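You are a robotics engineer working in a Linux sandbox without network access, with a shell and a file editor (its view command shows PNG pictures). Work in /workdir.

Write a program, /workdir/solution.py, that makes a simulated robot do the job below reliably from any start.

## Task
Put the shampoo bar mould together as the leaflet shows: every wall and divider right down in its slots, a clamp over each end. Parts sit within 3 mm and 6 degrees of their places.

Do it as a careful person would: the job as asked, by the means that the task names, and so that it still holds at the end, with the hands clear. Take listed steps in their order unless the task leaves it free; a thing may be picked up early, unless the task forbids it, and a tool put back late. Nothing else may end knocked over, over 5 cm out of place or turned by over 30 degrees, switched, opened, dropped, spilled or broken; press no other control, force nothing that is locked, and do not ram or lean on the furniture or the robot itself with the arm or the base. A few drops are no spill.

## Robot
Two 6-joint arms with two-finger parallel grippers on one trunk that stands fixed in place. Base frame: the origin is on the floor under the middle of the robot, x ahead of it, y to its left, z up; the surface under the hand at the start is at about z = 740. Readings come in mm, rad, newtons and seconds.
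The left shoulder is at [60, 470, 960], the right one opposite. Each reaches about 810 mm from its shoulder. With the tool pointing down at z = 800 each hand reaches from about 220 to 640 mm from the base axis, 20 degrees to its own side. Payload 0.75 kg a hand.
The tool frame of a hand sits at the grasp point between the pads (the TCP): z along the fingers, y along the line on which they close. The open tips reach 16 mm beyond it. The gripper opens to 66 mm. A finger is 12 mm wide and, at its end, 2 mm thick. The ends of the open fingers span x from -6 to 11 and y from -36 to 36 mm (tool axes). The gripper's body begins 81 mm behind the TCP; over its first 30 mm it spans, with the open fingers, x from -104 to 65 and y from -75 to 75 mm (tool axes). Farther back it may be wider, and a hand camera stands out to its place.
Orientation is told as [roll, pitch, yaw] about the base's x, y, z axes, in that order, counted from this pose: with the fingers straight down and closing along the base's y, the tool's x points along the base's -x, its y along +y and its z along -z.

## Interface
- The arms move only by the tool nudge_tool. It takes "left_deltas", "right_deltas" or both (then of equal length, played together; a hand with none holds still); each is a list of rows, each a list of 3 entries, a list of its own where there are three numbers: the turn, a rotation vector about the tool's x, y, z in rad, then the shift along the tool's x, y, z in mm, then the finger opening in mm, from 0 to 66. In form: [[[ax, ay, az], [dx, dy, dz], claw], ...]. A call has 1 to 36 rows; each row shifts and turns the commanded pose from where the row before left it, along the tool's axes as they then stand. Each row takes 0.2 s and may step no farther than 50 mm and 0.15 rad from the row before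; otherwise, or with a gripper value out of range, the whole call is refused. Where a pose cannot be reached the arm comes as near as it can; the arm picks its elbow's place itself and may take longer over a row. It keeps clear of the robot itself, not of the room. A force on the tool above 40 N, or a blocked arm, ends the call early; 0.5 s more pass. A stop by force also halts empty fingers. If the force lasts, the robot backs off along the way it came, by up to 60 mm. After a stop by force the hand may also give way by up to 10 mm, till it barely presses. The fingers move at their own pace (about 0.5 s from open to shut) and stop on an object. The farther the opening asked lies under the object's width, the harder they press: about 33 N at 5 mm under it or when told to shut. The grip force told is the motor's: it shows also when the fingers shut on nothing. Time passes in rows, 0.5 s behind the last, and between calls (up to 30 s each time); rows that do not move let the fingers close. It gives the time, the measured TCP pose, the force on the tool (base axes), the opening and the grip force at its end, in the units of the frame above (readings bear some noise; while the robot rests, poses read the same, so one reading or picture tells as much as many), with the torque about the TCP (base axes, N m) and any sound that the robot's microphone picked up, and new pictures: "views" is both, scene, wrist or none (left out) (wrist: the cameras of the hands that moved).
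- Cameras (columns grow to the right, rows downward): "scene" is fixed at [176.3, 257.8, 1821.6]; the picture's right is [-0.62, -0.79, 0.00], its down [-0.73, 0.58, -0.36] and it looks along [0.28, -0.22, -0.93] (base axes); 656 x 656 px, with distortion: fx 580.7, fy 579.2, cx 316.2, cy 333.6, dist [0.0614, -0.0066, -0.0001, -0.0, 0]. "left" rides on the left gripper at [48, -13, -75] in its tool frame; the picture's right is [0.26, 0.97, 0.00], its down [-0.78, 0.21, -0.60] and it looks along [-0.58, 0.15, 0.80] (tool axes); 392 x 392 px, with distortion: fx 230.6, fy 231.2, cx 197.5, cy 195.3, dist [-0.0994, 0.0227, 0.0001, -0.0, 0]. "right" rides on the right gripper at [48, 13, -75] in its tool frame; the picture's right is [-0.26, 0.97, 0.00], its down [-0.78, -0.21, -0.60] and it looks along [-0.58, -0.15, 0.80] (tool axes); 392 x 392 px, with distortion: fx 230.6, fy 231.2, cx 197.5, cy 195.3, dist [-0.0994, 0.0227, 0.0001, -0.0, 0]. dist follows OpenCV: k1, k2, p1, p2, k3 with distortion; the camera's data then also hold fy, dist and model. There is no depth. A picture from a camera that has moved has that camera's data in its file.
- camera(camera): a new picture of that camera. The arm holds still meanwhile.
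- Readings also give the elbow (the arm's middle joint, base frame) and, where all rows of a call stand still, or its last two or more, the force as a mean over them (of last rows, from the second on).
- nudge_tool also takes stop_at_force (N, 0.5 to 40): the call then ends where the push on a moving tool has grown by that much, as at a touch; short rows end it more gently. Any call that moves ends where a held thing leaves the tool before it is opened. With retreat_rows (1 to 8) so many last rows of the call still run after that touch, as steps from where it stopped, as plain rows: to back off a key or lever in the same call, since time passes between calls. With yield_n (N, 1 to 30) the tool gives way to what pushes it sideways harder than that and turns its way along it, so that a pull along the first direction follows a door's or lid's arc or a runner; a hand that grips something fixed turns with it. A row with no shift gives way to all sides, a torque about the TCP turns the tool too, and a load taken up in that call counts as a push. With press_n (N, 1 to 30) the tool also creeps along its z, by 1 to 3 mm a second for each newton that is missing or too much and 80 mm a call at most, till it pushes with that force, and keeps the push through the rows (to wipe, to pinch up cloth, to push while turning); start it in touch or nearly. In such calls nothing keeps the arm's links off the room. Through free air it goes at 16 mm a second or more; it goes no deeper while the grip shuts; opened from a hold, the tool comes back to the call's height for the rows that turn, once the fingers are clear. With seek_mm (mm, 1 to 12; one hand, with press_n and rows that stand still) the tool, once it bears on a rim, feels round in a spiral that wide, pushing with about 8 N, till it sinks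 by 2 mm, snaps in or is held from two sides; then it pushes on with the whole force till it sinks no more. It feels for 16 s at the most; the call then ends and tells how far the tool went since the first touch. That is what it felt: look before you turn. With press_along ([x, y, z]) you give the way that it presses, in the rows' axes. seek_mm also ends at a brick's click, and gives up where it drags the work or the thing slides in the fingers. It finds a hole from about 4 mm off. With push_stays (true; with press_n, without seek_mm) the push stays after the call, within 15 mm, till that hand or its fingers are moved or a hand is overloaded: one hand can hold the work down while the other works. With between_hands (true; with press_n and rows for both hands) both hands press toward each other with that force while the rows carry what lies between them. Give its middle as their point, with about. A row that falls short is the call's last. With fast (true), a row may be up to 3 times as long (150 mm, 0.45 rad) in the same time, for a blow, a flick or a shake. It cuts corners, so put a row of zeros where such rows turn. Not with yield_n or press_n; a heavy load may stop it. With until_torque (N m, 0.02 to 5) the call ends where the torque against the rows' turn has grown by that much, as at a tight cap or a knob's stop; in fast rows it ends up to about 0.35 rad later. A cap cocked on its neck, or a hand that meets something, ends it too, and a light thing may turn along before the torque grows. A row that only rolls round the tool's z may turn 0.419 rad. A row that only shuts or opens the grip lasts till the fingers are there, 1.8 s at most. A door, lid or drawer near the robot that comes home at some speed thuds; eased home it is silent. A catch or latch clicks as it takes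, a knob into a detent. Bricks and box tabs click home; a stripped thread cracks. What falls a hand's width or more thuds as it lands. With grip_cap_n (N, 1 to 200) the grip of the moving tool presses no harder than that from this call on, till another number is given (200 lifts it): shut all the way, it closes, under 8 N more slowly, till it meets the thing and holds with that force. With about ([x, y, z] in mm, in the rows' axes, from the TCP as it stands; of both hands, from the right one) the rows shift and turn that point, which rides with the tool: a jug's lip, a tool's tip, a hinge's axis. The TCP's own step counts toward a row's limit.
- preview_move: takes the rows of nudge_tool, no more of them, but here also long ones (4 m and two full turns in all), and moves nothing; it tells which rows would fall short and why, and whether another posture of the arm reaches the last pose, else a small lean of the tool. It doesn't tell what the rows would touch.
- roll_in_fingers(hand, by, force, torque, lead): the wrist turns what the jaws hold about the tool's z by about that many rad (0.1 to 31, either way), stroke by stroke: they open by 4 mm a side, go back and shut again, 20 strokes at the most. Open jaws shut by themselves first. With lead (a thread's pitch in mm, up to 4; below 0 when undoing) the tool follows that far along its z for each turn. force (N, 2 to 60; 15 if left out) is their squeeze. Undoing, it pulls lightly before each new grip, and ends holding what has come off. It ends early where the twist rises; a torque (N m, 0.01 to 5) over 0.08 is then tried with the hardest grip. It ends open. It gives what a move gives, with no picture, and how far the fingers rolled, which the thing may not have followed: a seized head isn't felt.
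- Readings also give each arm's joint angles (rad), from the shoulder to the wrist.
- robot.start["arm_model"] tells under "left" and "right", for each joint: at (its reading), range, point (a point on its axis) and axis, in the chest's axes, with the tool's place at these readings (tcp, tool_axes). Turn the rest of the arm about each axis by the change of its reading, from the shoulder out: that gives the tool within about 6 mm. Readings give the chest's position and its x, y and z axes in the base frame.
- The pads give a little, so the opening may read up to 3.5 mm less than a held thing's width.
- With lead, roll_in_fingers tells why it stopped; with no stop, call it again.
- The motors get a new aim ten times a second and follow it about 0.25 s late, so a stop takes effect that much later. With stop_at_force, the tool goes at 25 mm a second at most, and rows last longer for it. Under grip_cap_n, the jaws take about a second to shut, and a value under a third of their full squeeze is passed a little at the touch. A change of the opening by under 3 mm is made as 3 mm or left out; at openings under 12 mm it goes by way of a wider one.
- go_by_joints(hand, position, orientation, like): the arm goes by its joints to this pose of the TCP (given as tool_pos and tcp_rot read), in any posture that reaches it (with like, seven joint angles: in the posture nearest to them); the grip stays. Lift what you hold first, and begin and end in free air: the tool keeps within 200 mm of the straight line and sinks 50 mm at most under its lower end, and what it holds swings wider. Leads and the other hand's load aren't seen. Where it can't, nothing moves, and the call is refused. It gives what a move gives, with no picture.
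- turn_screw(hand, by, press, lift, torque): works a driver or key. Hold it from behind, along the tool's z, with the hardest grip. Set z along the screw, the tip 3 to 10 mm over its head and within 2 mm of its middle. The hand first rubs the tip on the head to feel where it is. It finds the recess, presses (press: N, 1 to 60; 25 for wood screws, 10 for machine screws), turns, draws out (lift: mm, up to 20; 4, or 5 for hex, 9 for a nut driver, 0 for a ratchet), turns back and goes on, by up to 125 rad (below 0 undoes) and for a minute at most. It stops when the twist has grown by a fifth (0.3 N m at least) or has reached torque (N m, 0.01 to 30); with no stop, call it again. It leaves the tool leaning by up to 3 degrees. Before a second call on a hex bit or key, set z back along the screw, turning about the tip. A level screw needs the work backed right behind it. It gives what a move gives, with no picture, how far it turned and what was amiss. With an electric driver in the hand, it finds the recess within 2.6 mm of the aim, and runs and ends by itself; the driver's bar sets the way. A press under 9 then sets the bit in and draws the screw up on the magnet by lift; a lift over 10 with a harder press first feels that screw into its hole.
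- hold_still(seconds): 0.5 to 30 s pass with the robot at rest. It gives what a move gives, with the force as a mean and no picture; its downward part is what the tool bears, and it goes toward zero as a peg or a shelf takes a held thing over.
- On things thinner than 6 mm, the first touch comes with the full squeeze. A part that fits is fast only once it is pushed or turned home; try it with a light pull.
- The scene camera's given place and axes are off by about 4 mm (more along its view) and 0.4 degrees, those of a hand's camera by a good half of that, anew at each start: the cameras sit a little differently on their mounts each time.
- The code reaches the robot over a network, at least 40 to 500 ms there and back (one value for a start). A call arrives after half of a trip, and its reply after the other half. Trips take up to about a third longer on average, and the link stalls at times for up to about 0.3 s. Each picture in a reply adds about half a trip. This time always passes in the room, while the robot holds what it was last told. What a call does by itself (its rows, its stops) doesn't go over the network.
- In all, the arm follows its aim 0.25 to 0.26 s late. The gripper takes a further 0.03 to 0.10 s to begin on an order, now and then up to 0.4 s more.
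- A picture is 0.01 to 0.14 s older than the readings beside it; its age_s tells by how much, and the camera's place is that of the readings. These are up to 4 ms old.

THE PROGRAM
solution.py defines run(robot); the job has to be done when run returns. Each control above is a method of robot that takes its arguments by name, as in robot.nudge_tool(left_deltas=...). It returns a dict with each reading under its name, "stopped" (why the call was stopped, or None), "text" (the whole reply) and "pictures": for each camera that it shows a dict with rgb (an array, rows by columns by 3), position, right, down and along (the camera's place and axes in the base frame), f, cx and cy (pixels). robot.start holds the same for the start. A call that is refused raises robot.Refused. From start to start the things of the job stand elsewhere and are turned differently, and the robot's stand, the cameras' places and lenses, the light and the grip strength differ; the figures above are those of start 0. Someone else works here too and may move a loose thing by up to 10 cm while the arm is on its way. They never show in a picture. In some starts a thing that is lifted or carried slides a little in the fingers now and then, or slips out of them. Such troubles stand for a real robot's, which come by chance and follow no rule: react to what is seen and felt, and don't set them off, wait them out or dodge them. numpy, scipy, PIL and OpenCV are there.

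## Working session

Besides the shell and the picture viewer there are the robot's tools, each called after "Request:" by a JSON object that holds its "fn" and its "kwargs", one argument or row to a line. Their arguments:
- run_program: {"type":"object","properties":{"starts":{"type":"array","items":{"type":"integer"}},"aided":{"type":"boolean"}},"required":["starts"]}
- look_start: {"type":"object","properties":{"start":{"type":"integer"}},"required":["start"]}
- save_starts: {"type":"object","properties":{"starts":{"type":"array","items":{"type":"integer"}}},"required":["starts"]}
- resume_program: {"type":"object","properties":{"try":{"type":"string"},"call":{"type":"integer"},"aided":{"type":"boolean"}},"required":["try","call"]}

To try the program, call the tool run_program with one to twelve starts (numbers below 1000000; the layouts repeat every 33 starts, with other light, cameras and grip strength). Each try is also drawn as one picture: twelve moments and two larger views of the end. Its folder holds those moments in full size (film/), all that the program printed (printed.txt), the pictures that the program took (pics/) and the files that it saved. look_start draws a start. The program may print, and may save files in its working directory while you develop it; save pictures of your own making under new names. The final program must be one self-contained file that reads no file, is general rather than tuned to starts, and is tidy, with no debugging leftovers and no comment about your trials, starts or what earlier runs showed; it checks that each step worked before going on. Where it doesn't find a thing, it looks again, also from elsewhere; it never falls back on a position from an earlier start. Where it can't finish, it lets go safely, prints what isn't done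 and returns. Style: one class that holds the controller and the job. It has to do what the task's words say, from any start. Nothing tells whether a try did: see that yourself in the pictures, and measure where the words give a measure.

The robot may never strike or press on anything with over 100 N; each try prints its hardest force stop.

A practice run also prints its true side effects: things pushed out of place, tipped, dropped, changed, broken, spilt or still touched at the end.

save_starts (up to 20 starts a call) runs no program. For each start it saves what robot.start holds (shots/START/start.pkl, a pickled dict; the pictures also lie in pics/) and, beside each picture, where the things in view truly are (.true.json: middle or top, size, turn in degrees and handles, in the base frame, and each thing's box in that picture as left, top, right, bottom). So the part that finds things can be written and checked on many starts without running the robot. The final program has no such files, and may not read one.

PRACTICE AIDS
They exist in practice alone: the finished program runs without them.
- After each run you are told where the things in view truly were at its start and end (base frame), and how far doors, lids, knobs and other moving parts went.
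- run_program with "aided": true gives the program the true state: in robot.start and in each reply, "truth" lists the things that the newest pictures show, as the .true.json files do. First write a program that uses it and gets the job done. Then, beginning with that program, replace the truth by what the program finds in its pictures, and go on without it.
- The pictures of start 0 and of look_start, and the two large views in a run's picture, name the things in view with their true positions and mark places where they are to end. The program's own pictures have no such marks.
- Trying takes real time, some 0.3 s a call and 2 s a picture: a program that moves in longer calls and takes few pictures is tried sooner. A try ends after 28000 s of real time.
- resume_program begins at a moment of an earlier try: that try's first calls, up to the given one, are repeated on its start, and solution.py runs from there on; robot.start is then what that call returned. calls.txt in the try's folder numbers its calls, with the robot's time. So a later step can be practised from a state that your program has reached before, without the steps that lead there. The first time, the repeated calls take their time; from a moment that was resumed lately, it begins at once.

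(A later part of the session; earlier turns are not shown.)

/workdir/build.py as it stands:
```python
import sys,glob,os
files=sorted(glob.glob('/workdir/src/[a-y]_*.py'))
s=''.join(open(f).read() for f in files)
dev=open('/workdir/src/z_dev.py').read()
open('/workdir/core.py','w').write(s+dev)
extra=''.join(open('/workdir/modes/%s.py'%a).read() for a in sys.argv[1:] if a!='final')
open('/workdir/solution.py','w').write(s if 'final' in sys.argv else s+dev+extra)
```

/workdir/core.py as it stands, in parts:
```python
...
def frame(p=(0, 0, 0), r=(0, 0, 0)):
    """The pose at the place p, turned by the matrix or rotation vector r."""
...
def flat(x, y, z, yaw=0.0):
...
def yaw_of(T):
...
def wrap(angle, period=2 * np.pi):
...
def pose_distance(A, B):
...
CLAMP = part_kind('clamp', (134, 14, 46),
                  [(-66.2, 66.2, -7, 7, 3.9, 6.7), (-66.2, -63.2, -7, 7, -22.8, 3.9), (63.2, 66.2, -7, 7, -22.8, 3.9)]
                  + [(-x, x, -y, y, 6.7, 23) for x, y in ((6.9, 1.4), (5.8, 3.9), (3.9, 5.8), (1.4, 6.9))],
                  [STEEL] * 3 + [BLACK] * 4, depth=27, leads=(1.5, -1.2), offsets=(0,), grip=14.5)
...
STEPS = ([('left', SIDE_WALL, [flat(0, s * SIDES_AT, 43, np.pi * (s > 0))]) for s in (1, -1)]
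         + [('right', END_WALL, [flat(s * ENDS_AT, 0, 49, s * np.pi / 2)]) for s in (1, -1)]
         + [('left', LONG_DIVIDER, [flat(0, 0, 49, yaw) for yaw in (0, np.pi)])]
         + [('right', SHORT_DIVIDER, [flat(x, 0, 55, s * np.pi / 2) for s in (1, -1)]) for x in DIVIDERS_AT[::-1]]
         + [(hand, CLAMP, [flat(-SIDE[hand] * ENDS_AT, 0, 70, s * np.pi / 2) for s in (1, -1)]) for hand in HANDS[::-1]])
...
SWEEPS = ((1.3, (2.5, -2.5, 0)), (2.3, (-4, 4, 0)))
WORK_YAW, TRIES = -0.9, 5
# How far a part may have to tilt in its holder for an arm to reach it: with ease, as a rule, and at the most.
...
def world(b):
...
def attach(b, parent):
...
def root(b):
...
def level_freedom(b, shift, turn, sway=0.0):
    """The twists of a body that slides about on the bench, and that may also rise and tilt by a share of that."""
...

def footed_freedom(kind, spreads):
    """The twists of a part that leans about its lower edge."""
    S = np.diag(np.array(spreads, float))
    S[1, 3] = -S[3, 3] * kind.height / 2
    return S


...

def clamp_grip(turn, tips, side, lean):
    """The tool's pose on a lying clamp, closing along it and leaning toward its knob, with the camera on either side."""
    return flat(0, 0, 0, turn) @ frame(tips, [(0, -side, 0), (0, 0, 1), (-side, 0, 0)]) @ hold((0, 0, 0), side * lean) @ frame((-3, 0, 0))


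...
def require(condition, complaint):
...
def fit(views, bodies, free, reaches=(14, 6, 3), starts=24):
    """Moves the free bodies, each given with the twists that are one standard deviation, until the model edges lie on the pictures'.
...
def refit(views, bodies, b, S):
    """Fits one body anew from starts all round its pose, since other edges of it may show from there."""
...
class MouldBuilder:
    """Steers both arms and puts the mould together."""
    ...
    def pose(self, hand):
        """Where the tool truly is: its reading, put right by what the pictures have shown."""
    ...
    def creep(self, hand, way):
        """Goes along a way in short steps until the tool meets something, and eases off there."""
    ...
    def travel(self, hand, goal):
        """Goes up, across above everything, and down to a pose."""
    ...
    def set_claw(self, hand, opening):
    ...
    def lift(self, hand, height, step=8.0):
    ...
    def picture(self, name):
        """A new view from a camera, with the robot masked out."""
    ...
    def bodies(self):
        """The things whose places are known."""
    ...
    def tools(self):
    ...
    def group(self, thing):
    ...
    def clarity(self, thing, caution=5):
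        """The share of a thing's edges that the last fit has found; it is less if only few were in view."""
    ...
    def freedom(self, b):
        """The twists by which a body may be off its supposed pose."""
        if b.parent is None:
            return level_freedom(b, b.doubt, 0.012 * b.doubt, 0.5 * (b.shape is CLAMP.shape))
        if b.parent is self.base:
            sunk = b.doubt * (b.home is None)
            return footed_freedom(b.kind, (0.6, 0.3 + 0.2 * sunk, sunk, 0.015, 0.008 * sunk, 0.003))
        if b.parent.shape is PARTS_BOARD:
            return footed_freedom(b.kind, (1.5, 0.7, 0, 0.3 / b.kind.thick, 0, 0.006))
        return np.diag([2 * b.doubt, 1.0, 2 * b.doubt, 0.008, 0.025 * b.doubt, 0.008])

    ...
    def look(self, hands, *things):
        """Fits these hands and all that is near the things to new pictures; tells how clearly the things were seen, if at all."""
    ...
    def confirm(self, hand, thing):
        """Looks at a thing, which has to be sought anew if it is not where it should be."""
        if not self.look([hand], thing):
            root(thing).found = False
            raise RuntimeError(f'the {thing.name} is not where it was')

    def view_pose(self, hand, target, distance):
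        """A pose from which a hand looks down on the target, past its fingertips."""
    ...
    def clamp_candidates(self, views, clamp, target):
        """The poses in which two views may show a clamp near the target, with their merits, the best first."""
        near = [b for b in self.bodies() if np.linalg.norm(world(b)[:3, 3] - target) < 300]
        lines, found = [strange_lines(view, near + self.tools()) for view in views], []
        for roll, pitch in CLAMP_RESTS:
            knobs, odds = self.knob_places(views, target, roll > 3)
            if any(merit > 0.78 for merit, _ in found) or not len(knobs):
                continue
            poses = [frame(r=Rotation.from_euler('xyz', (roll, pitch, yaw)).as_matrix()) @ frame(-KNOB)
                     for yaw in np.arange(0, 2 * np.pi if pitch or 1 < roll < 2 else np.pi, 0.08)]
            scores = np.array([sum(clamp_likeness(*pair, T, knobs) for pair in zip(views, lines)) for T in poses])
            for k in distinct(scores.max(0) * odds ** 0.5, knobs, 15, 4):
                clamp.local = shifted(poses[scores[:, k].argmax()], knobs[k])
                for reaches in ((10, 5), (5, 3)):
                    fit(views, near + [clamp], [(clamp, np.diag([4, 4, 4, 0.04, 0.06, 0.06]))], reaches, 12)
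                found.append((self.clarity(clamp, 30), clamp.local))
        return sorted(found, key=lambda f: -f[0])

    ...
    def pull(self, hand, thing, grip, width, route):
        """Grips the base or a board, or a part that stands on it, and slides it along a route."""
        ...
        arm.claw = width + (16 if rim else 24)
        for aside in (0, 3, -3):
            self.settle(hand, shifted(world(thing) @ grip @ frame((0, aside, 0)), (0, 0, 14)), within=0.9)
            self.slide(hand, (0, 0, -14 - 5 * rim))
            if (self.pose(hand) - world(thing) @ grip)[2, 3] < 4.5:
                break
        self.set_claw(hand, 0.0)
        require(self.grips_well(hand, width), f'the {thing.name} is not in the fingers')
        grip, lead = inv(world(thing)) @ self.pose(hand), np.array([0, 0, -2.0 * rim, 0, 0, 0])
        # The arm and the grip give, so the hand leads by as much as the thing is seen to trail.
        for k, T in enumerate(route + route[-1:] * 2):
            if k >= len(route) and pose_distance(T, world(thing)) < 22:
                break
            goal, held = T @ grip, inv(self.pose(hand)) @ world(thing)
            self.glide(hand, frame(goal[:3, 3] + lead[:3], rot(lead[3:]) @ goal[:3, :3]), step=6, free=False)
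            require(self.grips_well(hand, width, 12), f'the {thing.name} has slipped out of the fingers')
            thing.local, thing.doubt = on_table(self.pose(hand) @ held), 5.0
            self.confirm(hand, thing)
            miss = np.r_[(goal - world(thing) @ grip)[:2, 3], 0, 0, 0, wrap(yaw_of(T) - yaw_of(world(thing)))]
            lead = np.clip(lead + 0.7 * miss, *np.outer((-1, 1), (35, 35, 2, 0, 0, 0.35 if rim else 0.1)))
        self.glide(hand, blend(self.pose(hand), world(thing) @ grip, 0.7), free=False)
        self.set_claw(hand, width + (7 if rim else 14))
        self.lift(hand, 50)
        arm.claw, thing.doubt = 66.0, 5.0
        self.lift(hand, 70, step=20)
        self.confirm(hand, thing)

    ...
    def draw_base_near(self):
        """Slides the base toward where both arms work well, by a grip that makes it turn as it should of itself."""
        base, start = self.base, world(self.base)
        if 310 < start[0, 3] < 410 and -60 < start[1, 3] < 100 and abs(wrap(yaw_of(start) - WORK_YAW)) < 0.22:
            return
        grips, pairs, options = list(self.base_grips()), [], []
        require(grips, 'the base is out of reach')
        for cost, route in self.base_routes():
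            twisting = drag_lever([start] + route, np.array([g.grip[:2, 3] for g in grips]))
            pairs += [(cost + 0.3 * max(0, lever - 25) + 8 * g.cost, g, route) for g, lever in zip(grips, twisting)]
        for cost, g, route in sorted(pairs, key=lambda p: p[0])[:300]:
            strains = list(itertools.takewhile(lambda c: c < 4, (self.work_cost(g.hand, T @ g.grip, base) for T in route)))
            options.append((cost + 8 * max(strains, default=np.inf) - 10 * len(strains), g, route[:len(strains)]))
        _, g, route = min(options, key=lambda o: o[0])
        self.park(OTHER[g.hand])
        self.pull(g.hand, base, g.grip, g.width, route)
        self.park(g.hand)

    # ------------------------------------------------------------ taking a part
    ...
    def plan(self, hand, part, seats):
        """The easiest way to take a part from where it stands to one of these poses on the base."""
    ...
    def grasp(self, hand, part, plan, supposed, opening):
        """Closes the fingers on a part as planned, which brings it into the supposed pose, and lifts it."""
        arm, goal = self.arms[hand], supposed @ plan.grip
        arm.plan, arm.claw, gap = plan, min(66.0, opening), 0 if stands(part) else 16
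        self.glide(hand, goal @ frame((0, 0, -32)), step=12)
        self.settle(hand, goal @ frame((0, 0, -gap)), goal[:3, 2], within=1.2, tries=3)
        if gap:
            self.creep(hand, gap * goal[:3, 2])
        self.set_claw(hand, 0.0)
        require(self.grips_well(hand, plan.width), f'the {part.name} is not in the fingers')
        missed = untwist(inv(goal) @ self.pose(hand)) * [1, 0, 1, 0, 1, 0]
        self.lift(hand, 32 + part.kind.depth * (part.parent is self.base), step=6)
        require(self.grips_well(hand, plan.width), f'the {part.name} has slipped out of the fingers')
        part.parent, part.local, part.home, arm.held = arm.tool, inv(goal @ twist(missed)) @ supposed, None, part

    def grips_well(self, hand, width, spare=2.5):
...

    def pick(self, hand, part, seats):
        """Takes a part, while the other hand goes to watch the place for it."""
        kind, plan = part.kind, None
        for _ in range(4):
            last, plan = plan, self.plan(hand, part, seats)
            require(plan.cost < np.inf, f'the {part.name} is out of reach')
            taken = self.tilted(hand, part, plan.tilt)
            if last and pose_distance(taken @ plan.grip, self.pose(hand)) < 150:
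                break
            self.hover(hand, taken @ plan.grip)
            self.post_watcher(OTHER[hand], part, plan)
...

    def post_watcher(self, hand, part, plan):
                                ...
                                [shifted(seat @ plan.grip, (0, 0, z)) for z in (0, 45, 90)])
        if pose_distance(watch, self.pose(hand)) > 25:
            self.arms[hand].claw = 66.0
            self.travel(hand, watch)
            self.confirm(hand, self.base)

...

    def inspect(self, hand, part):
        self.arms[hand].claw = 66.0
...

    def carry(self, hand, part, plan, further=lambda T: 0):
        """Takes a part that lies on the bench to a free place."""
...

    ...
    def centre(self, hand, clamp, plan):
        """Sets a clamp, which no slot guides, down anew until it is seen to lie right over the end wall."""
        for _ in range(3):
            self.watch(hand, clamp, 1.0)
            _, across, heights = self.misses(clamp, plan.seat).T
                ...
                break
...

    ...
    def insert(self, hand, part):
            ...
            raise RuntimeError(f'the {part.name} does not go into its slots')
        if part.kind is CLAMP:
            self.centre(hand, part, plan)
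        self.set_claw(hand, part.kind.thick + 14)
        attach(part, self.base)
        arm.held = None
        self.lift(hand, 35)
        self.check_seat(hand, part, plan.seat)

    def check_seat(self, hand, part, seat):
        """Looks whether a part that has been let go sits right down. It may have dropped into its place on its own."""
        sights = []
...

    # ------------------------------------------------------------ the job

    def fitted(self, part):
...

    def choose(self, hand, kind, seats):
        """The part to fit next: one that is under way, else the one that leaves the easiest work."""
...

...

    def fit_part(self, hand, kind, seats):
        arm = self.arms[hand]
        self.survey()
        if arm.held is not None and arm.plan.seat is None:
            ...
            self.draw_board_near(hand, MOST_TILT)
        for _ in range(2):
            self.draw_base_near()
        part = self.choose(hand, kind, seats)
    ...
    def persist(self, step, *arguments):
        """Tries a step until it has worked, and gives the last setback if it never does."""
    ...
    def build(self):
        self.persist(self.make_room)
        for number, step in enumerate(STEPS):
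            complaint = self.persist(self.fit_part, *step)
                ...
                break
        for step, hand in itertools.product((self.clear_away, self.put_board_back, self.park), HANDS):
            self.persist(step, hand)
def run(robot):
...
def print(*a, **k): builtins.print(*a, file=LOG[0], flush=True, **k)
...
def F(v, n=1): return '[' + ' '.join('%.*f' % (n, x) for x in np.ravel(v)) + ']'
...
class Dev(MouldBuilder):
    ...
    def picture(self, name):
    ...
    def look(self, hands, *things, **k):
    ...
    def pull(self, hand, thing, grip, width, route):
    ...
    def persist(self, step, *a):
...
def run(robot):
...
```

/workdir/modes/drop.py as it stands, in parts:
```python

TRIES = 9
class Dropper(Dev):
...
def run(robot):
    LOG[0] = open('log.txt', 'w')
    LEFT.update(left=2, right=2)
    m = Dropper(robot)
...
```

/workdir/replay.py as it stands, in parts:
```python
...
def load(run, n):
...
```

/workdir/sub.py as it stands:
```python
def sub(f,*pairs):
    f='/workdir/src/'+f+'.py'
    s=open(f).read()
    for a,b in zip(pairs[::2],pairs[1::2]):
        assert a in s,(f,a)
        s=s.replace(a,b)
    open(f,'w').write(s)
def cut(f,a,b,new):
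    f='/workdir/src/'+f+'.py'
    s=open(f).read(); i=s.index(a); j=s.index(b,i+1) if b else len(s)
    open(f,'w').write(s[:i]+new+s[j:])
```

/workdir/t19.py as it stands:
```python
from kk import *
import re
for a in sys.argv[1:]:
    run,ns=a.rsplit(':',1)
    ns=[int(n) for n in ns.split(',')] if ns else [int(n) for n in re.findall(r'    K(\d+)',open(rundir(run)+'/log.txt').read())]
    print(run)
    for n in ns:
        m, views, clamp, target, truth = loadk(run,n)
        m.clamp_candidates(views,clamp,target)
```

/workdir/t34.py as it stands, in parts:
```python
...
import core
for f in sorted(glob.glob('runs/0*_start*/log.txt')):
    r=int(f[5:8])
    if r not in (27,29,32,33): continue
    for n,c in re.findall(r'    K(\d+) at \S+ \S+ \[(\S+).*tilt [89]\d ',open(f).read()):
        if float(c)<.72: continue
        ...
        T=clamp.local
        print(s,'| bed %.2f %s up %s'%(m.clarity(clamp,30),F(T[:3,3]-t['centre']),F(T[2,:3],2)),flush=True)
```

```bash
cd /workdir && sed -i 's/,flush=True)/)/' t34.py && python t34.py
```

```text
27:104 K128 true z 747.0 tilt 90| free 0.79 [-0.2 -0.0 7.4] up [-0.07 1.00 -0.02] | bed 0.77 [1.8 0.6 -0.1] up [-0.01 1.00 -0.00]
27:104 K145 true z 747.0 tilt 90| free 0.74 [-3.1 -2.3 8.3] up [-0.41 0.89 -0.21] | bed 0.73 [-0.3 -2.5 -3.0] up [-0.01 1.00 -0.00]
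27:110 K92 true z 754.0 tilt 90| free 0.83 [-3.1 6.6 0.0] up [0.14 0.99 -0.04] | bed 0.70 [-2.6 7.0 -3.6] up [-0.00 1.00 -0.01]
27:110 K110 true z 747.0 tilt 90| free 0.81 [-1.2 3.5 9.4] up [-0.02 0.95 -0.31] | bed 0.83 [-0.1 3.3 -0.2] up [0.01 1.00 -0.01]
27:117 K6 true z 756.0 tilt 90| free 0.85 [2.1 -2.2 1.6] up [-0.02 1.00 0.02] | bed 0.78 [3.3 -1.3 -1.7] up [0.01 1.00 0.01]
27:117 K87 true z 755.0 tilt 90| free 0.87 [-0.2 -1.6 0.2] up [0.15 0.99 -0.04] | bed 0.72 [2.3 -2.1 -5.2] up [0.02 1.00 -0.00]
27:125 K95 true z 747.0 tilt 90| free 0.85 [-0.1 8.2 -0.3] up [-0.00 1.00 0.00] | bed 0.85 [-0.1 8.2 -0.3] up [-0.00 1.00 0.00]
27:129 K87 true z 747.0 tilt 90| free 0.81 [7.6 0.9 -0.3] up [0.03 0.99 -0.14] | bed 0.76 [7.3 1.9 -1.6] up [0.01 1.00 0.00]
29:100 K9 true z 747.0 tilt 90| free 0.85 [5.3 -2.8 -0.6] up [0.01 1.00 0.02] | bed 0.84 [5.3 -2.8 -0.3] up [0.00 1.00 0.00]
29:100 K87 true z 747.0 tilt 90| free 0.83 [5.5 -4.5 5.2] up [0.07 0.99 -0.08] | bed 0.86 [5.3 -4.7 4.4] up [0.03 1.00 -0.02]
29:108 K9 true z 754.0 tilt 90| free 0.83 [-0.7 3.2 4.1] up [0.03 0.97 -0.25] | bed 0.84 [-0.3 2.7 -2.2] up [0.03 1.00 -0.00]
29:108 K97 true z 747.0 tilt 90| free 0.83 [-1.2 -1.0 0.5] up [-0.00 1.00 -0.04] | bed 0.81 [-1.2 -1.0 0.6] up [-0.00 1.00 -0.01]
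29:117 K6 true z 756.0 tilt 90| free 0.86 [1.6 -2.3 1.2] up [-0.01 1.00 0.02] | bed 0.81 [2.4 -1.9 -1.3] up [0.00 1.00 0.01]
29:117 K90 true z 747.0 tilt 90| free 0.89 [2.3 -3.1 -1.2] up [0.02 1.00 -0.02] | bed 0.89 [2.4 -3.1 -1.5] up [0.01 1.00 -0.01]
29:117 K114 true z 747.0 tilt 90| free 0.86 [1.4 2.3 2.2] up [-0.04 1.00 0.07] | bed 0.78 [1.7 2.2 0.5] up [-0.02 1.00 0.01]
29:117 K125 true z 747.0 tilt 90| free 0.81 [0.8 1.9 5.2] up [-0.10 0.99 -0.10] | bed 0.83 [0.4 2.1 4.1] up [-0.01 1.00 -0.01]
29:118 K101 true z 754.0 tilt 90| free 0.80 [-0.7 4.3 3.6] up [-0.11 0.99 0.07] | bed 0.69 [1.8 5.0 -3.0] up [-0.01 1.00 -0.00]
29:118 K120 true z 747.0 tilt 90| free 0.88 [-1.0 2.7 -0.6] up [0.01 0.98 0.19] | bed 0.84 [-1.4 4.0 -0.9] up [-0.00 1.00 -0.01]
29:125 K97 true z 756.0 tilt 90| free 0.84 [-0.3 5.1 2.1] up [-0.01 1.00 -0.08] | bed 0.73 [1.6 9.4 -10.6] up [-0.01 1.00 -0.01]
29:125 K109 true z 747.0 tilt 90| free 0.81 [0.5 7.6 1.9] up [-0.09 0.97 0.23] | bed 0.74 [-2.6 6.3 3.2] up [-0.01 1.00 0.00]
32:133 K9 true z 747.0 tilt 90| free 0.89 [2.7 0.5 1.0] up [0.01 1.00 0.03] | bed 0.86 [2.8 0.5 0.9] up [0.01 1.00 0.01]
32:141 K9 true z 754.0 tilt 90| free 0.84 [-2.8 5.4 -0.3] up [0.12 0.99 -0.01] | bed 0.83 [-2.6 5.8 -2.3] up [0.01 1.00 -0.00]
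32:150 K9 true z 756.0 tilt 90| free 0.86 [-1.1 -9.0 1.1] up [-0.03 1.00 0.03] | bed 0.80 [0.0 -7.6 -3.2] up [0.02 1.00 0.01]
33:146 K91 true z 747.0 tilt 90| free 0.80 [-4.7 -0.7 5.0] up [0.11 0.97 0.22] | bed 0.80 [-5.4 -2.1 2.9] up [0.01 1.00 -0.01]
```

```bash
cd /workdir && cp -r src src_033 && cat > p17.py <<'E'
from sub import *
sub('c_parts','WORK_YAW, TRIES = -0.9, 5','WORK_YAW, TRIES = -0.9, 9')
sub('f_find',
'''        if b.parent is None:
            return level_freedom(b, b.doubt, 0.012 * b.doubt, 0.5 * (b.shape is CLAMP.shape))
''','''        if b.parent is None and b.shape is CLAMP.shape:
            return steadied(b, level_freedom(b, b.doubt, 0.012 * b.doubt, 0.5))
        if b.parent is None:
            return level_freedom(b, b.doubt, 0.012 * b.doubt)
''',
'''[(clamp, np.diag([4, 4, 4, 0.04, 0.06, 0.06]))]''','''[(clamp, steadied(clamp, np.diag([4, 4, 4, 0.04, 0.06, 0.06])))]''',
'''        if not self.look([hand], thing):
            root(thing).found = False
''','''        if not self.look([hand], thing):
            mislay(thing)
            root(thing).found = False
''')
sub('c_parts','''def footed_freedom(''','''def steadied(clamp, S):
    """Narrows the twists of a clamp that lies on its side. Its knob stays level then, though its shadow may suggest a roll."""
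    return S * np.array([1, 1, 1, 0.15, 1, 0.3] if abs(clamp.local[2, 2]) < 0.4 else np.ones(6))[:, None]


def footed_freedom(''',
'''def clamp_grip(''','''def mislay(thing):
    """Takes note that a thing, if it is a clamp, may have tumbled anywhere."""
    if thing.shape is CLAMP.shape:
        attach(thing, None)
        thing.found = False


def clamp_grip(''')
sub('g_job',
'np.array([0, 0, -2.0 * rim, 0, 0, 0])','np.array([0, 0, -3.0 * (thing is self.base), 0, 0, 0])',
'(35, 35, 2, 0, 0,','(35, 35, 3, 0, 0,',
'''        if 310 < start[0, 3] < 410 and -60 < start[1, 3] < 100 and abs(wrap(yaw_of(start) - WORK_YAW)) < 0.22:
            return
''','''        off = max(abs(start[0, 3] - 360) - 45, abs(start[1, 3] - 20) - 80, 200 * abs(wrap(yaw_of(start) - WORK_YAW)) - 40)
        # A wall that is pulled at may come out of its groove, so a base that holds parts is moved only if it is far off.
        if off < (20 if len(self.group(base)) > 1 else 0):
            return
''',
'''        self.pull(g.hand, base, g.grip, g.width, route)
''','''        self.pull(g.hand, base, g.grip, g.width, route)
        self.check_mould(g.hand)
''',
'''            self.creep(hand, gap * goal[:3, 2])
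        self.set_claw(hand, 0.0)
        require(self.grips_well(hand, plan.width), f'the {part.name} is not in the fingers')
''','''            self.creep(hand, gap * goal[:3, 2])
            self.lift(hand, -5, step=3)
        self.set_claw(hand, 0.0)
        self.check_grip(hand, part, plan.width)
''',
'''        require(self.grips_well(hand, plan.width), f'the {part.name} has slipped out of the fingers')
        part.parent''','''        self.check_grip(hand, part, plan.width)
        part.parent''',
'''    def pick(self''','''    def check_grip(self, hand, part, width):
        if not self.grips_well(hand, width):
            mislay(part)
            raise RuntimeError(f'the {part.name} is not in the fingers')

    def pick(self''',
'''        if pose_distance(watch, self.pose(hand)) > 25:
            self.arms[hand].claw = 66.0
''','''        if pose_distance(watch, self.pose(hand)) > 25:
            self.arms[hand].claw = 66.0 * (self.arms[hand].held is None)
''',
'''        self.check_seat(hand, part, plan.seat)

''','''        self.check_seat(hand, part, plan.seat)
        self.check_mould(hand)

''',
'''    # ------------------------------------------------------------ the job
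''','''    def check_mould(self, hand):
        """Checks anew those fitted parts that the last pictures should have shown well and did not."""
        for part in [p for p in self.parts if self.fitted(p) and p.seen > 100 and p.hits < 0.35 * p.seen]:
            seat, part.home = part.home, None
            self.check_seat(hand, part, seat)

    # ------------------------------------------------------------ the job
''',
'''    def choose(self''','''    def open_steps(self):
        return [step for step in STEPS if not any(p.home is seat for p in self.parts for seat in step[2])]

    def choose(self''',
'''    def fit_part(self, hand, kind, seats):
        arm = self.arms[hand]
''','''    def fit_next_part(self):
        hand, kind, seats = self.open_steps()[0]
        arm = self.arms[hand]
''',
'''        for _ in range(2):
            self.draw_base_near()''','''        for _ in range(3):
            self.draw_base_near()''',
'''        if part.kind is CLAMP:
            attach(part, None)
            part.found = False
        else:
''','''        mislay(part)
        if part.kind is not CLAMP:
''')
cut('g_job','        for number, step in enumerate(STEPS):','        for step, hand in itertools.product((self.clear_away','''        for _ in range(2 * len(STEPS)):
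            complaint = self.persist(self.fit_next_part)
            if complaint or not self.open_steps():
                break
        if self.open_steps():
            print(f'Not done, as {complaint or "parts keep coming loose"}:', ', '.join(kind.name for _, kind, _ in self.open_steps()))
''')
E
python p17.py && python build.py && python - <<'E'
import re,glob,subprocess
args=[]
for f in sorted(glob.glob('runs/0*_start*/log.txt')):
    r=int(f[5:8])
    if r not in (27,29,32,33): continue
    ns=[n for n,c in re.findall(r'    K(\d+) at \S+ \S+ \[(\S+).*tilt [89]\d ',open(f).read()) if float(c)>.72]
    if ns: args.append('%d:%s:%s'%(r,f.split('start')[1].split('/')[0],','.join(ns)))
print(subprocess.run(['python','t19.py']+args,capture_output=True,text=True).stdout.replace('\n    K',' K'))
E
```

```text
27:104 K128 at [324 338] [0.77 0.73] abs [1.2 0.2 3.5] dyaw -2 tilt 90 up [-0.15 0.99 -0.02] 14s K145 at [309 245] [0.73 0.70] abs [-1.1 -1.9 0.9] dyaw 4 tilt 90 up [-0.27 0.96 -0.02] 26s
27:110 K92 at [435 -168] [0.83 0.66] abs [-3.2 6.7 -0.5] dyaw 0 tilt 90 up [0.14 0.99 0.01] 30s K110 at [295 296] [0.84 0.59] abs [-0.1 3.3 0.0] dyaw -1 tilt 90 up [0.02 1.00 -0.01] 4s
27:117 K6 at [444 324] [0.85 0.62] abs [2.1 -2.2 1.5] dyaw -0 tilt 90 up [-0.02 1.00 0.00] 5s K87 at [433 -175] [0.87 0.55] abs [-0.1 -1.5 -0.6] dyaw -1 tilt 90 up [0.14 0.99 -0.01] 7s
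27:125 K95 at [310 -175] [0.85 0.73] abs [-0.1 8.2 -0.3] dyaw -1 tilt 90 up [-0.00 1.00 -0.00] 8s
27:129 K87 at [453 -145] [0.77 0.72] abs [7.2 1.8 -1.4] dyaw 0 tilt 90 up [0.01 1.00 0.00] 39s
29:100 K9 at [358 -299] [0.85 0.70] abs [5.4 -2.8 -0.4] dyaw -0 tilt 90 up [0.01 1.00 0.00] 4s K87 at [260 -171] [0.85 0.66] abs [5.3 -4.6 4.7] dyaw -0 tilt 90 up [0.05 1.00 -0.02] 5s
29:108 K9 at [393 -367] [0.83 0.58] abs [-0.7 2.3 -0.2] dyaw -3 tilt 90 up [0.10 0.99 -0.00] 11s K97 at [283 -219] [0.81 0.65] abs [-1.2 -1.0 0.6] dyaw -2 tilt 90 up [-0.00 1.00 -0.01] 7s
29:117 K6 at [441 330] [0.88 0.65] abs [1.7 -2.4 1.2] dyaw 0 tilt 90 up [-0.00 1.00 0.00] 5s K90 at [363 -100] [0.89 0.62] abs [2.4 -3.1 -1.5] dyaw -0 tilt 90 up [0.01 1.00 -0.01] 9s K114 at [283 280] [0.80 0.70] abs [1.3 2.7 2.3] dyaw -0 tilt 90 up [-0.05 1.00 0.01] 4s K125 at [309 303] [0.80 0.62] abs [0.3 1.8 4.8] dyaw 1 tilt 90 up [-0.03 1.00 -0.01] 5s
29:118 K101 at [488 -160] [0.74 0.66] abs [-1.0 4.4 3.1] dyaw 0 tilt 90 up [-0.08 1.00 0.00] 33s K120 at [283 177] [0.84 0.63] abs [-1.4 4.0 -0.9] dyaw 1 tilt 90 up [-0.00 1.00 -0.00] 7s
29:125 K97 at [444 -355] [0.83 0.64] abs [-0.8 4.7 2.1] dyaw 1 tilt 90 up [-0.00 1.00 -0.00] 9s K109 at [367 -185] [0.76 0.75] abs [-2.8 6.4 3.5] dyaw -2 tilt 90 up [-0.04 1.00 0.00] 44s
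32:133 K9 at [357 -305] [0.86 0.71] abs [2.8 0.6 1.0] dyaw 1 tilt 90 up [0.01 1.00 0.00] 9s
32:141 K9 at [390 -357] [0.83 0.72] abs [-2.8 5.3 -0.1] dyaw -2 tilt 90 up [0.10 0.99 -0.01] 10s
32:150 K9 at [459 287] [0.85 0.65] abs [-1.1 -9.0 1.1] dyaw -1 tilt 90 up [-0.02 1.00 0.00] 9s
33:146 K91 at [370 -293] [0.78 0.77] abs [-3.9 -3.6 -0.0] dyaw 5 tilt 90 up [0.25 0.97 0.01] 25s
```

```bash
cd /workdir && grep -c "steadied\|mislay\|check_mould\|open_steps" src/c_parts.py src/f_find.py src/g_job.py && python kk.py 33:146 91z 91zp 27:104 145z 145zp 29:125 109z 109zp
```

```text
src/c_parts.py:2
src/f_find.py:3
src/g_job.py:10
    K91 at [370 -293] [0.78 0.77] abs [-3.9 -3.6 -0.0] dyaw 5 tilt 90 up [0.25 0.97 0.01] 27s
    K91 at [370 -293] [0.78 0.77] abs [-3.9 -3.6 -0.0] dyaw 5 tilt 90 up [0.25 0.97 0.01] 25s
    K145 at [309 245] [0.73 0.70] abs [-1.1 -1.9 0.9] dyaw 4 tilt 90 up [-0.27 0.96 -0.02] 25s
    K145 at [309 245] [0.73 0.70] abs [-1.1 -1.9 0.9] dyaw 4 tilt 90 up [-0.27 0.96 -0.02] 25s
    K109 at [367 -185] [0.76 0.75] abs [-2.8 6.4 3.5] dyaw -2 tilt 90 up [-0.04 1.00 0.00] 42s
    K109 at [367 -185] [0.76 0.75] abs [-2.8 6.4 3.5] dyaw -2 tilt 90 up [-0.04 1.00 0.00] 45s
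```

View /workdir/v/m.png

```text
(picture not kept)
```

```bash
cd /workdir && cat > t35.py <<'E'
from replay import *
import re,glob
def level(T):
    return frame(T[:3, 3], (0,0,yaw_of(T))) @ frame(r=(np.sign(T[2, 1]) * np.pi / 2, 0, 0))
for f in sorted(glob.glob('runs/0*_start*/log.txt')):
    r=int(f[5:8])
    if r not in (29,32,33): continue
    ns=re.findall(r'== stand up \w+\n    L(\d+) clamp.*tilt [89]\d ',open(f).read())
    for n in ns:
        run='%d:%s'%(r,f.split('start')[1].split('/')[0])
        m,hands,things=load(run,int(n)); clamp=things[0]
        c=MouldBuilder.look(m,hands,clamp)
        t=min([t for t in m.robot.truth if t['name']=='mould clamp'],key=lambda t:np.linalg.norm(np.array(t['centre'])-clamp.local[:3,3]))
        views=[m.picture(hands[0])]; near=[b for b in m.bodies() if np.linalg.norm(world(b)[:3,3]-clamp.local[:3,3])<260]+m.tools()
        def show(tag):
            mer=fit(views,[clamp]+m.tools(),[(clamp,1e-3*np.eye(6))],(3,)); T=clamp.local
            return '%s %.2f m%.0f dz %4.1f up %s'%(tag,m.clarity(clamp),mer,T[2,3]-t['centre'][2],F(T[2,[0,2]],2))
        s=show('look'); T0=clamp.local
        clamp.local=level(T0); S=steadied(clamp,level_freedom(clamp,3,0.03,1.0))
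        refit(views,[clamp]+m.tools(),clamp,S)
        print('%s L%s z%.0f|'%(run,n,t['centre'][2]),s,'|',show('lev'))
E
python t35.py
```

```text
29:100 L77 z747| look 0.81 m82 dz -2.4 up [0.01 -0.01] | lev 0.81 m88 dz -2.3 up [0.03 0.00]
29:100 L88 z747| look 0.84 m101 dz  6.2 up [0.07 -0.08] | lev 0.84 m91 dz  4.8 up [0.03 -0.00]
29:100 L90 z747| look 0.88 m109 dz  7.9 up [0.10 -0.17] | lev 0.83 m92 dz  5.5 up [0.04 0.00]
29:100 L92 z747| look 0.91 m112 dz  7.9 up [0.10 -0.17] | lev 0.82 m90 dz  4.8 up [0.03 0.00]
29:100 L94 z747| look 0.90 m110 dz  7.9 up [0.11 -0.17] | lev 0.83 m91 dz  5.4 up [0.04 0.00]
29:100 L96 z747| look 0.90 m110 dz  7.9 up [0.11 -0.17] | lev 0.83 m91 dz  5.3 up [0.04 0.00]
29:100 L98 z747| look 0.89 m111 dz  8.0 up [0.11 -0.18] | lev 0.84 m91 dz  4.7 up [0.03 0.00]
29:100 L100 z747| look 0.91 m111 dz  8.0 up [0.11 -0.18] | lev 0.80 m89 dz  5.2 up [0.03 0.00]
29:100 L102 z747| look 0.92 m112 dz  8.0 up [0.11 -0.18] | lev 0.82 m92 dz  5.3 up [0.04 0.00]
29:108 L77 z754| look 0.94 m105 dz  2.1 up [0.07 -0.24] | lev 0.81 m90 dz -0.6 up [0.02 0.01]
29:108 L98 z747| look 0.86 m95 dz  0.2 up [0.00 -0.04] | lev 0.86 m94 dz  0.3 up [-0.00 -0.00]
29:117 L91 z747| look 0.86 m98 dz -0.2 up [0.01 -0.03] | lev 0.86 m97 dz -0.7 up [-0.00 0.01]
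29:117 L104 z756| look 0.86 m83 dz  2.2 up [-0.01 0.01] | lev 0.85 m83 dz  2.1 up [-0.01 -0.00]
29:117 L115 z747| look 0.90 m89 dz  2.5 up [-0.04 0.07] | lev 0.88 m93 dz  1.2 up [-0.02 -0.00]
29:117 L126 z747| look 0.89 m102 dz  0.1 up [-0.11 -0.10] | lev 0.84 m92 dz -0.0 up [0.00 -0.01]
29:118 L102 z754| look 0.83 m85 dz  3.0 up [-0.12 0.07] | lev 0.86 m84 dz  1.5 up [-0.03 -0.00]
29:118 L121 z747| look 0.79 m88 dz  0.8 up [0.01 0.20] | lev 0.82 m91 dz  0.9 up [-0.02 -0.00]
29:125 L98 z756| look 0.88 m114 dz  2.7 up [-0.02 -0.08] | lev 0.91 m107 dz  2.8 up [-0.02 -0.01]
29:125 L110 z747| look 0.85 m92 dz  3.0 up [-0.08 0.24] | lev 0.86 m93 dz  4.0 up [-0.02 -0.00]
32:133 L87 z747| look 0.90 m98 dz -1.3 up [-0.01 -0.01] | lev 0.90 m98 dz -1.1 up [-0.01 0.01]
32:141 L77 z754| look 0.88 m98 dz  2.4 up [0.11 0.02] | lev 0.85 m89 dz -0.7 up [0.02 -0.01]
32:150 L91 z756| look 0.83 m75 dz  1.9 up [-0.00 0.02] | lev 0.81 m75 dz  3.1 up [0.02 0.00]
32:150 L94 z756| look 0.82 m84 dz  2.4 up [-0.01 0.01] | lev 0.86 m86 dz  2.8 up [0.01 -0.01]
33:146 L92 z747| look 0.83 m85 dz -1.5 up [0.10 0.26] | lev 0.87 m87 dz  0.8 up [-0.01 0.01]
33:146 L95 z747| look 0.79 m88 dz  4.2 up [0.14 0.29] | lev 0.87 m88 dz  0.7 up [0.02 0.00]
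33:146 L98 z747| look 0.78 m89 dz  4.1 up [0.14 0.29] | lev 0.87 m89 dz  1.0 up [0.02 0.00]
```

```bash
cd /workdir && cat > p18.py <<'E'
from sub import *
sub('f_find',
'''[(clamp, steadied(clamp, np.diag([4, 4, 4, 0.04, 0.06, 0.06])))]''','''[(clamp, np.diag([4, 4, 4, 0.04, 0.06, 0.06]))]''',
'''            return steadied(b, level_freedom(b, b.doubt, 0.012 * b.doubt, 0.5))
''','''            # A clamp on its side cannot roll, though its shadow may suggest it.
            return np.diag([1, 1, 1, 0.15 if lies(b) else 1, 1, 1]) @ level_freedom(b, b.doubt, 0.012 * b.doubt, 0.5)
''')
cut('c_parts','def steadied(','def footed_freedom(','')
sub('c_parts','''def mislay(''','''def lies(part):
    return abs(world(part)[2, 1]) > 0.85


def mislay(''')
cut('g_job','    def inspect(','    def carry(','''    def inspect(self, hand, clamp):
        """Looks at a loose clamp from above. One that is on its side most likely lies quite flat."""
        T, self.arms[hand].claw = clamp.local, 66.0
        self.travel(hand, self.view_pose(hand, T[:3, 3], 190))
        if lies(clamp):
            clamp.local = flat(*T[:3, 3], yaw_of(T)) @ frame(r=(np.sign(T[2, 1]) * np.pi / 2, 0, 0))
            if self.look([hand], clamp) > 0.76:
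                return
        clamp.local, clamp.doubt = T, 5.0
        self.confirm(hand, clamp)

''')
E
python p18.py && python build.py && cat > t35.py <<'E'
from replay import *
import re,glob
def level(T):
    return frame(T[:3, 3], (0,0,yaw_of(T))) @ frame(r=(np.sign(T[2, 1]) * np.pi / 2, 0, 0))
for f in sorted(glob.glob('runs/0*_start*/log.txt')):
    r=int(f[5:8])
    if r not in (27,29,32,33): continue
    ns=re.findall(r'== stand up \w+\n    L(\d+) clamp.*tilt [89]\d ',open(f).read())
    for n in ns[:3]:
        run='%d:%s'%(r,f.split('start')[1].split('/')[0])
        try: m,hands,things=load(run,int(n))
        except Exception as e: continue
        clamp=things[0]; clamp.local=level(clamp.local); clamp.doubt=5.
        c=MouldBuilder.look(m,hands,clamp); T=clamp.local
        t=min([t for t in m.robot.truth if t['name']=='mould clamp'],key=lambda t:np.linalg.norm(np.array(t['centre'])-clamp.local[:3,3]))
        print('%s L%s z%.0f| %.2f %s up %s'%(run,n,t['centre'][2],c,F(T[:3,3]-t['centre']),F(T[2,[0,2]],2)))
E
python t35.py
```

```text
27:104 L129 z747| 0.87 [1.5 -1.0 2.1] up [-0.02 -0.00]
27:104 L134 z747| 0.89 [2.9 -1.9 -2.0] up [-0.01 -0.00]
27:104 L137 z747| 0.92 [5.1 -2.2 -1.7] up [-0.01 -0.00]
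27:110 L93 z754| 0.80 [-2.1 2.4 -1.1] up [0.09 0.00]
27:110 L111 z747| 0.90 [0.1 2.6 -0.5] up [-0.00 -0.00]
27:110 L114 z747| 0.87 [1.0 3.3 -5.1] up [-0.07 -0.00]
27:117 L88 z755| 0.88 [3.2 -1.4 -4.5] up [0.07 -0.00]
27:117 L121 z756| 0.85 [2.8 -2.4 2.5] up [-0.00 0.00]
27:125 L96 z747| 0.84 [1.8 8.7 -0.9] up [-0.00 0.00]
27:129 L88 z747| 0.97 [7.8 2.9 -2.6] up [-0.01 0.00]
29:100 L77 z747| 0.85 [7.0 -4.3 -2.7] up [0.06 0.00]
29:100 L88 z747| 0.85 [4.7 -4.5 6.1] up [0.05 -0.00]
29:100 L90 z747| 0.87 [5.2 -4.1 6.7] up [0.06 -0.00]
29:108 L77 z754| 0.86 [-2.3 0.3 3.0] up [0.10 0.00]
29:108 L98 z747| 0.88 [-2.1 -0.3 -0.1] up [-0.00 -0.00]
29:117 L91 z747| 0.84 [1.8 -1.8 -0.9] up [-0.01 -0.00]
29:117 L104 z756| 0.85 [1.5 -2.5 2.3] up [-0.00 0.00]
29:117 L115 z747| 0.90 [0.1 1.8 2.1] up [-0.02 -0.00]
29:118 L102 z754| 0.85 [-0.2 3.7 2.7] up [-0.12 -0.00]
29:118 L121 z747| 0.84 [-1.8 4.0 0.5] up [-0.02 -0.00]
29:125 L98 z756| 0.91 [-0.5 4.6 2.9] up [-0.02 -0.00]
29:125 L110 z747| 0.88 [-2.3 5.8 2.9] up [-0.01 -0.00]
32:133 L87 z747| 0.89 [7.1 2.2 -5.2] up [0.06 0.00]
32:141 L77 z754| 0.87 [-2.1 4.4 -1.1] up [0.04 0.00]
32:150 L91 z756| 0.82 [-0.8 -9.4 1.7] up [-0.01 0.00]
32:150 L94 z756| 0.80 [-1.5 -9.0 3.0] up [0.01 0.00]
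33:146 L92 z747| 0.88 [-4.9 -1.4 1.0] up [0.01 -0.00]
33:146 L95 z747| 0.88 [-5.6 -1.5 0.9] up [0.02 -0.00]
33:146 L98 z747| 0.88 [-4.5 -1.9 1.1] up [0.03 -0.00]
```

```bash
cd /workdir && sed -i 's/^TRIES = 9$//; s/LEFT.update(left=2, right=2)/LEFT.update(left=1, right=1)/' modes/drop.py && python build.py drop && python -c "import solution"
```

```text
(no output)
```

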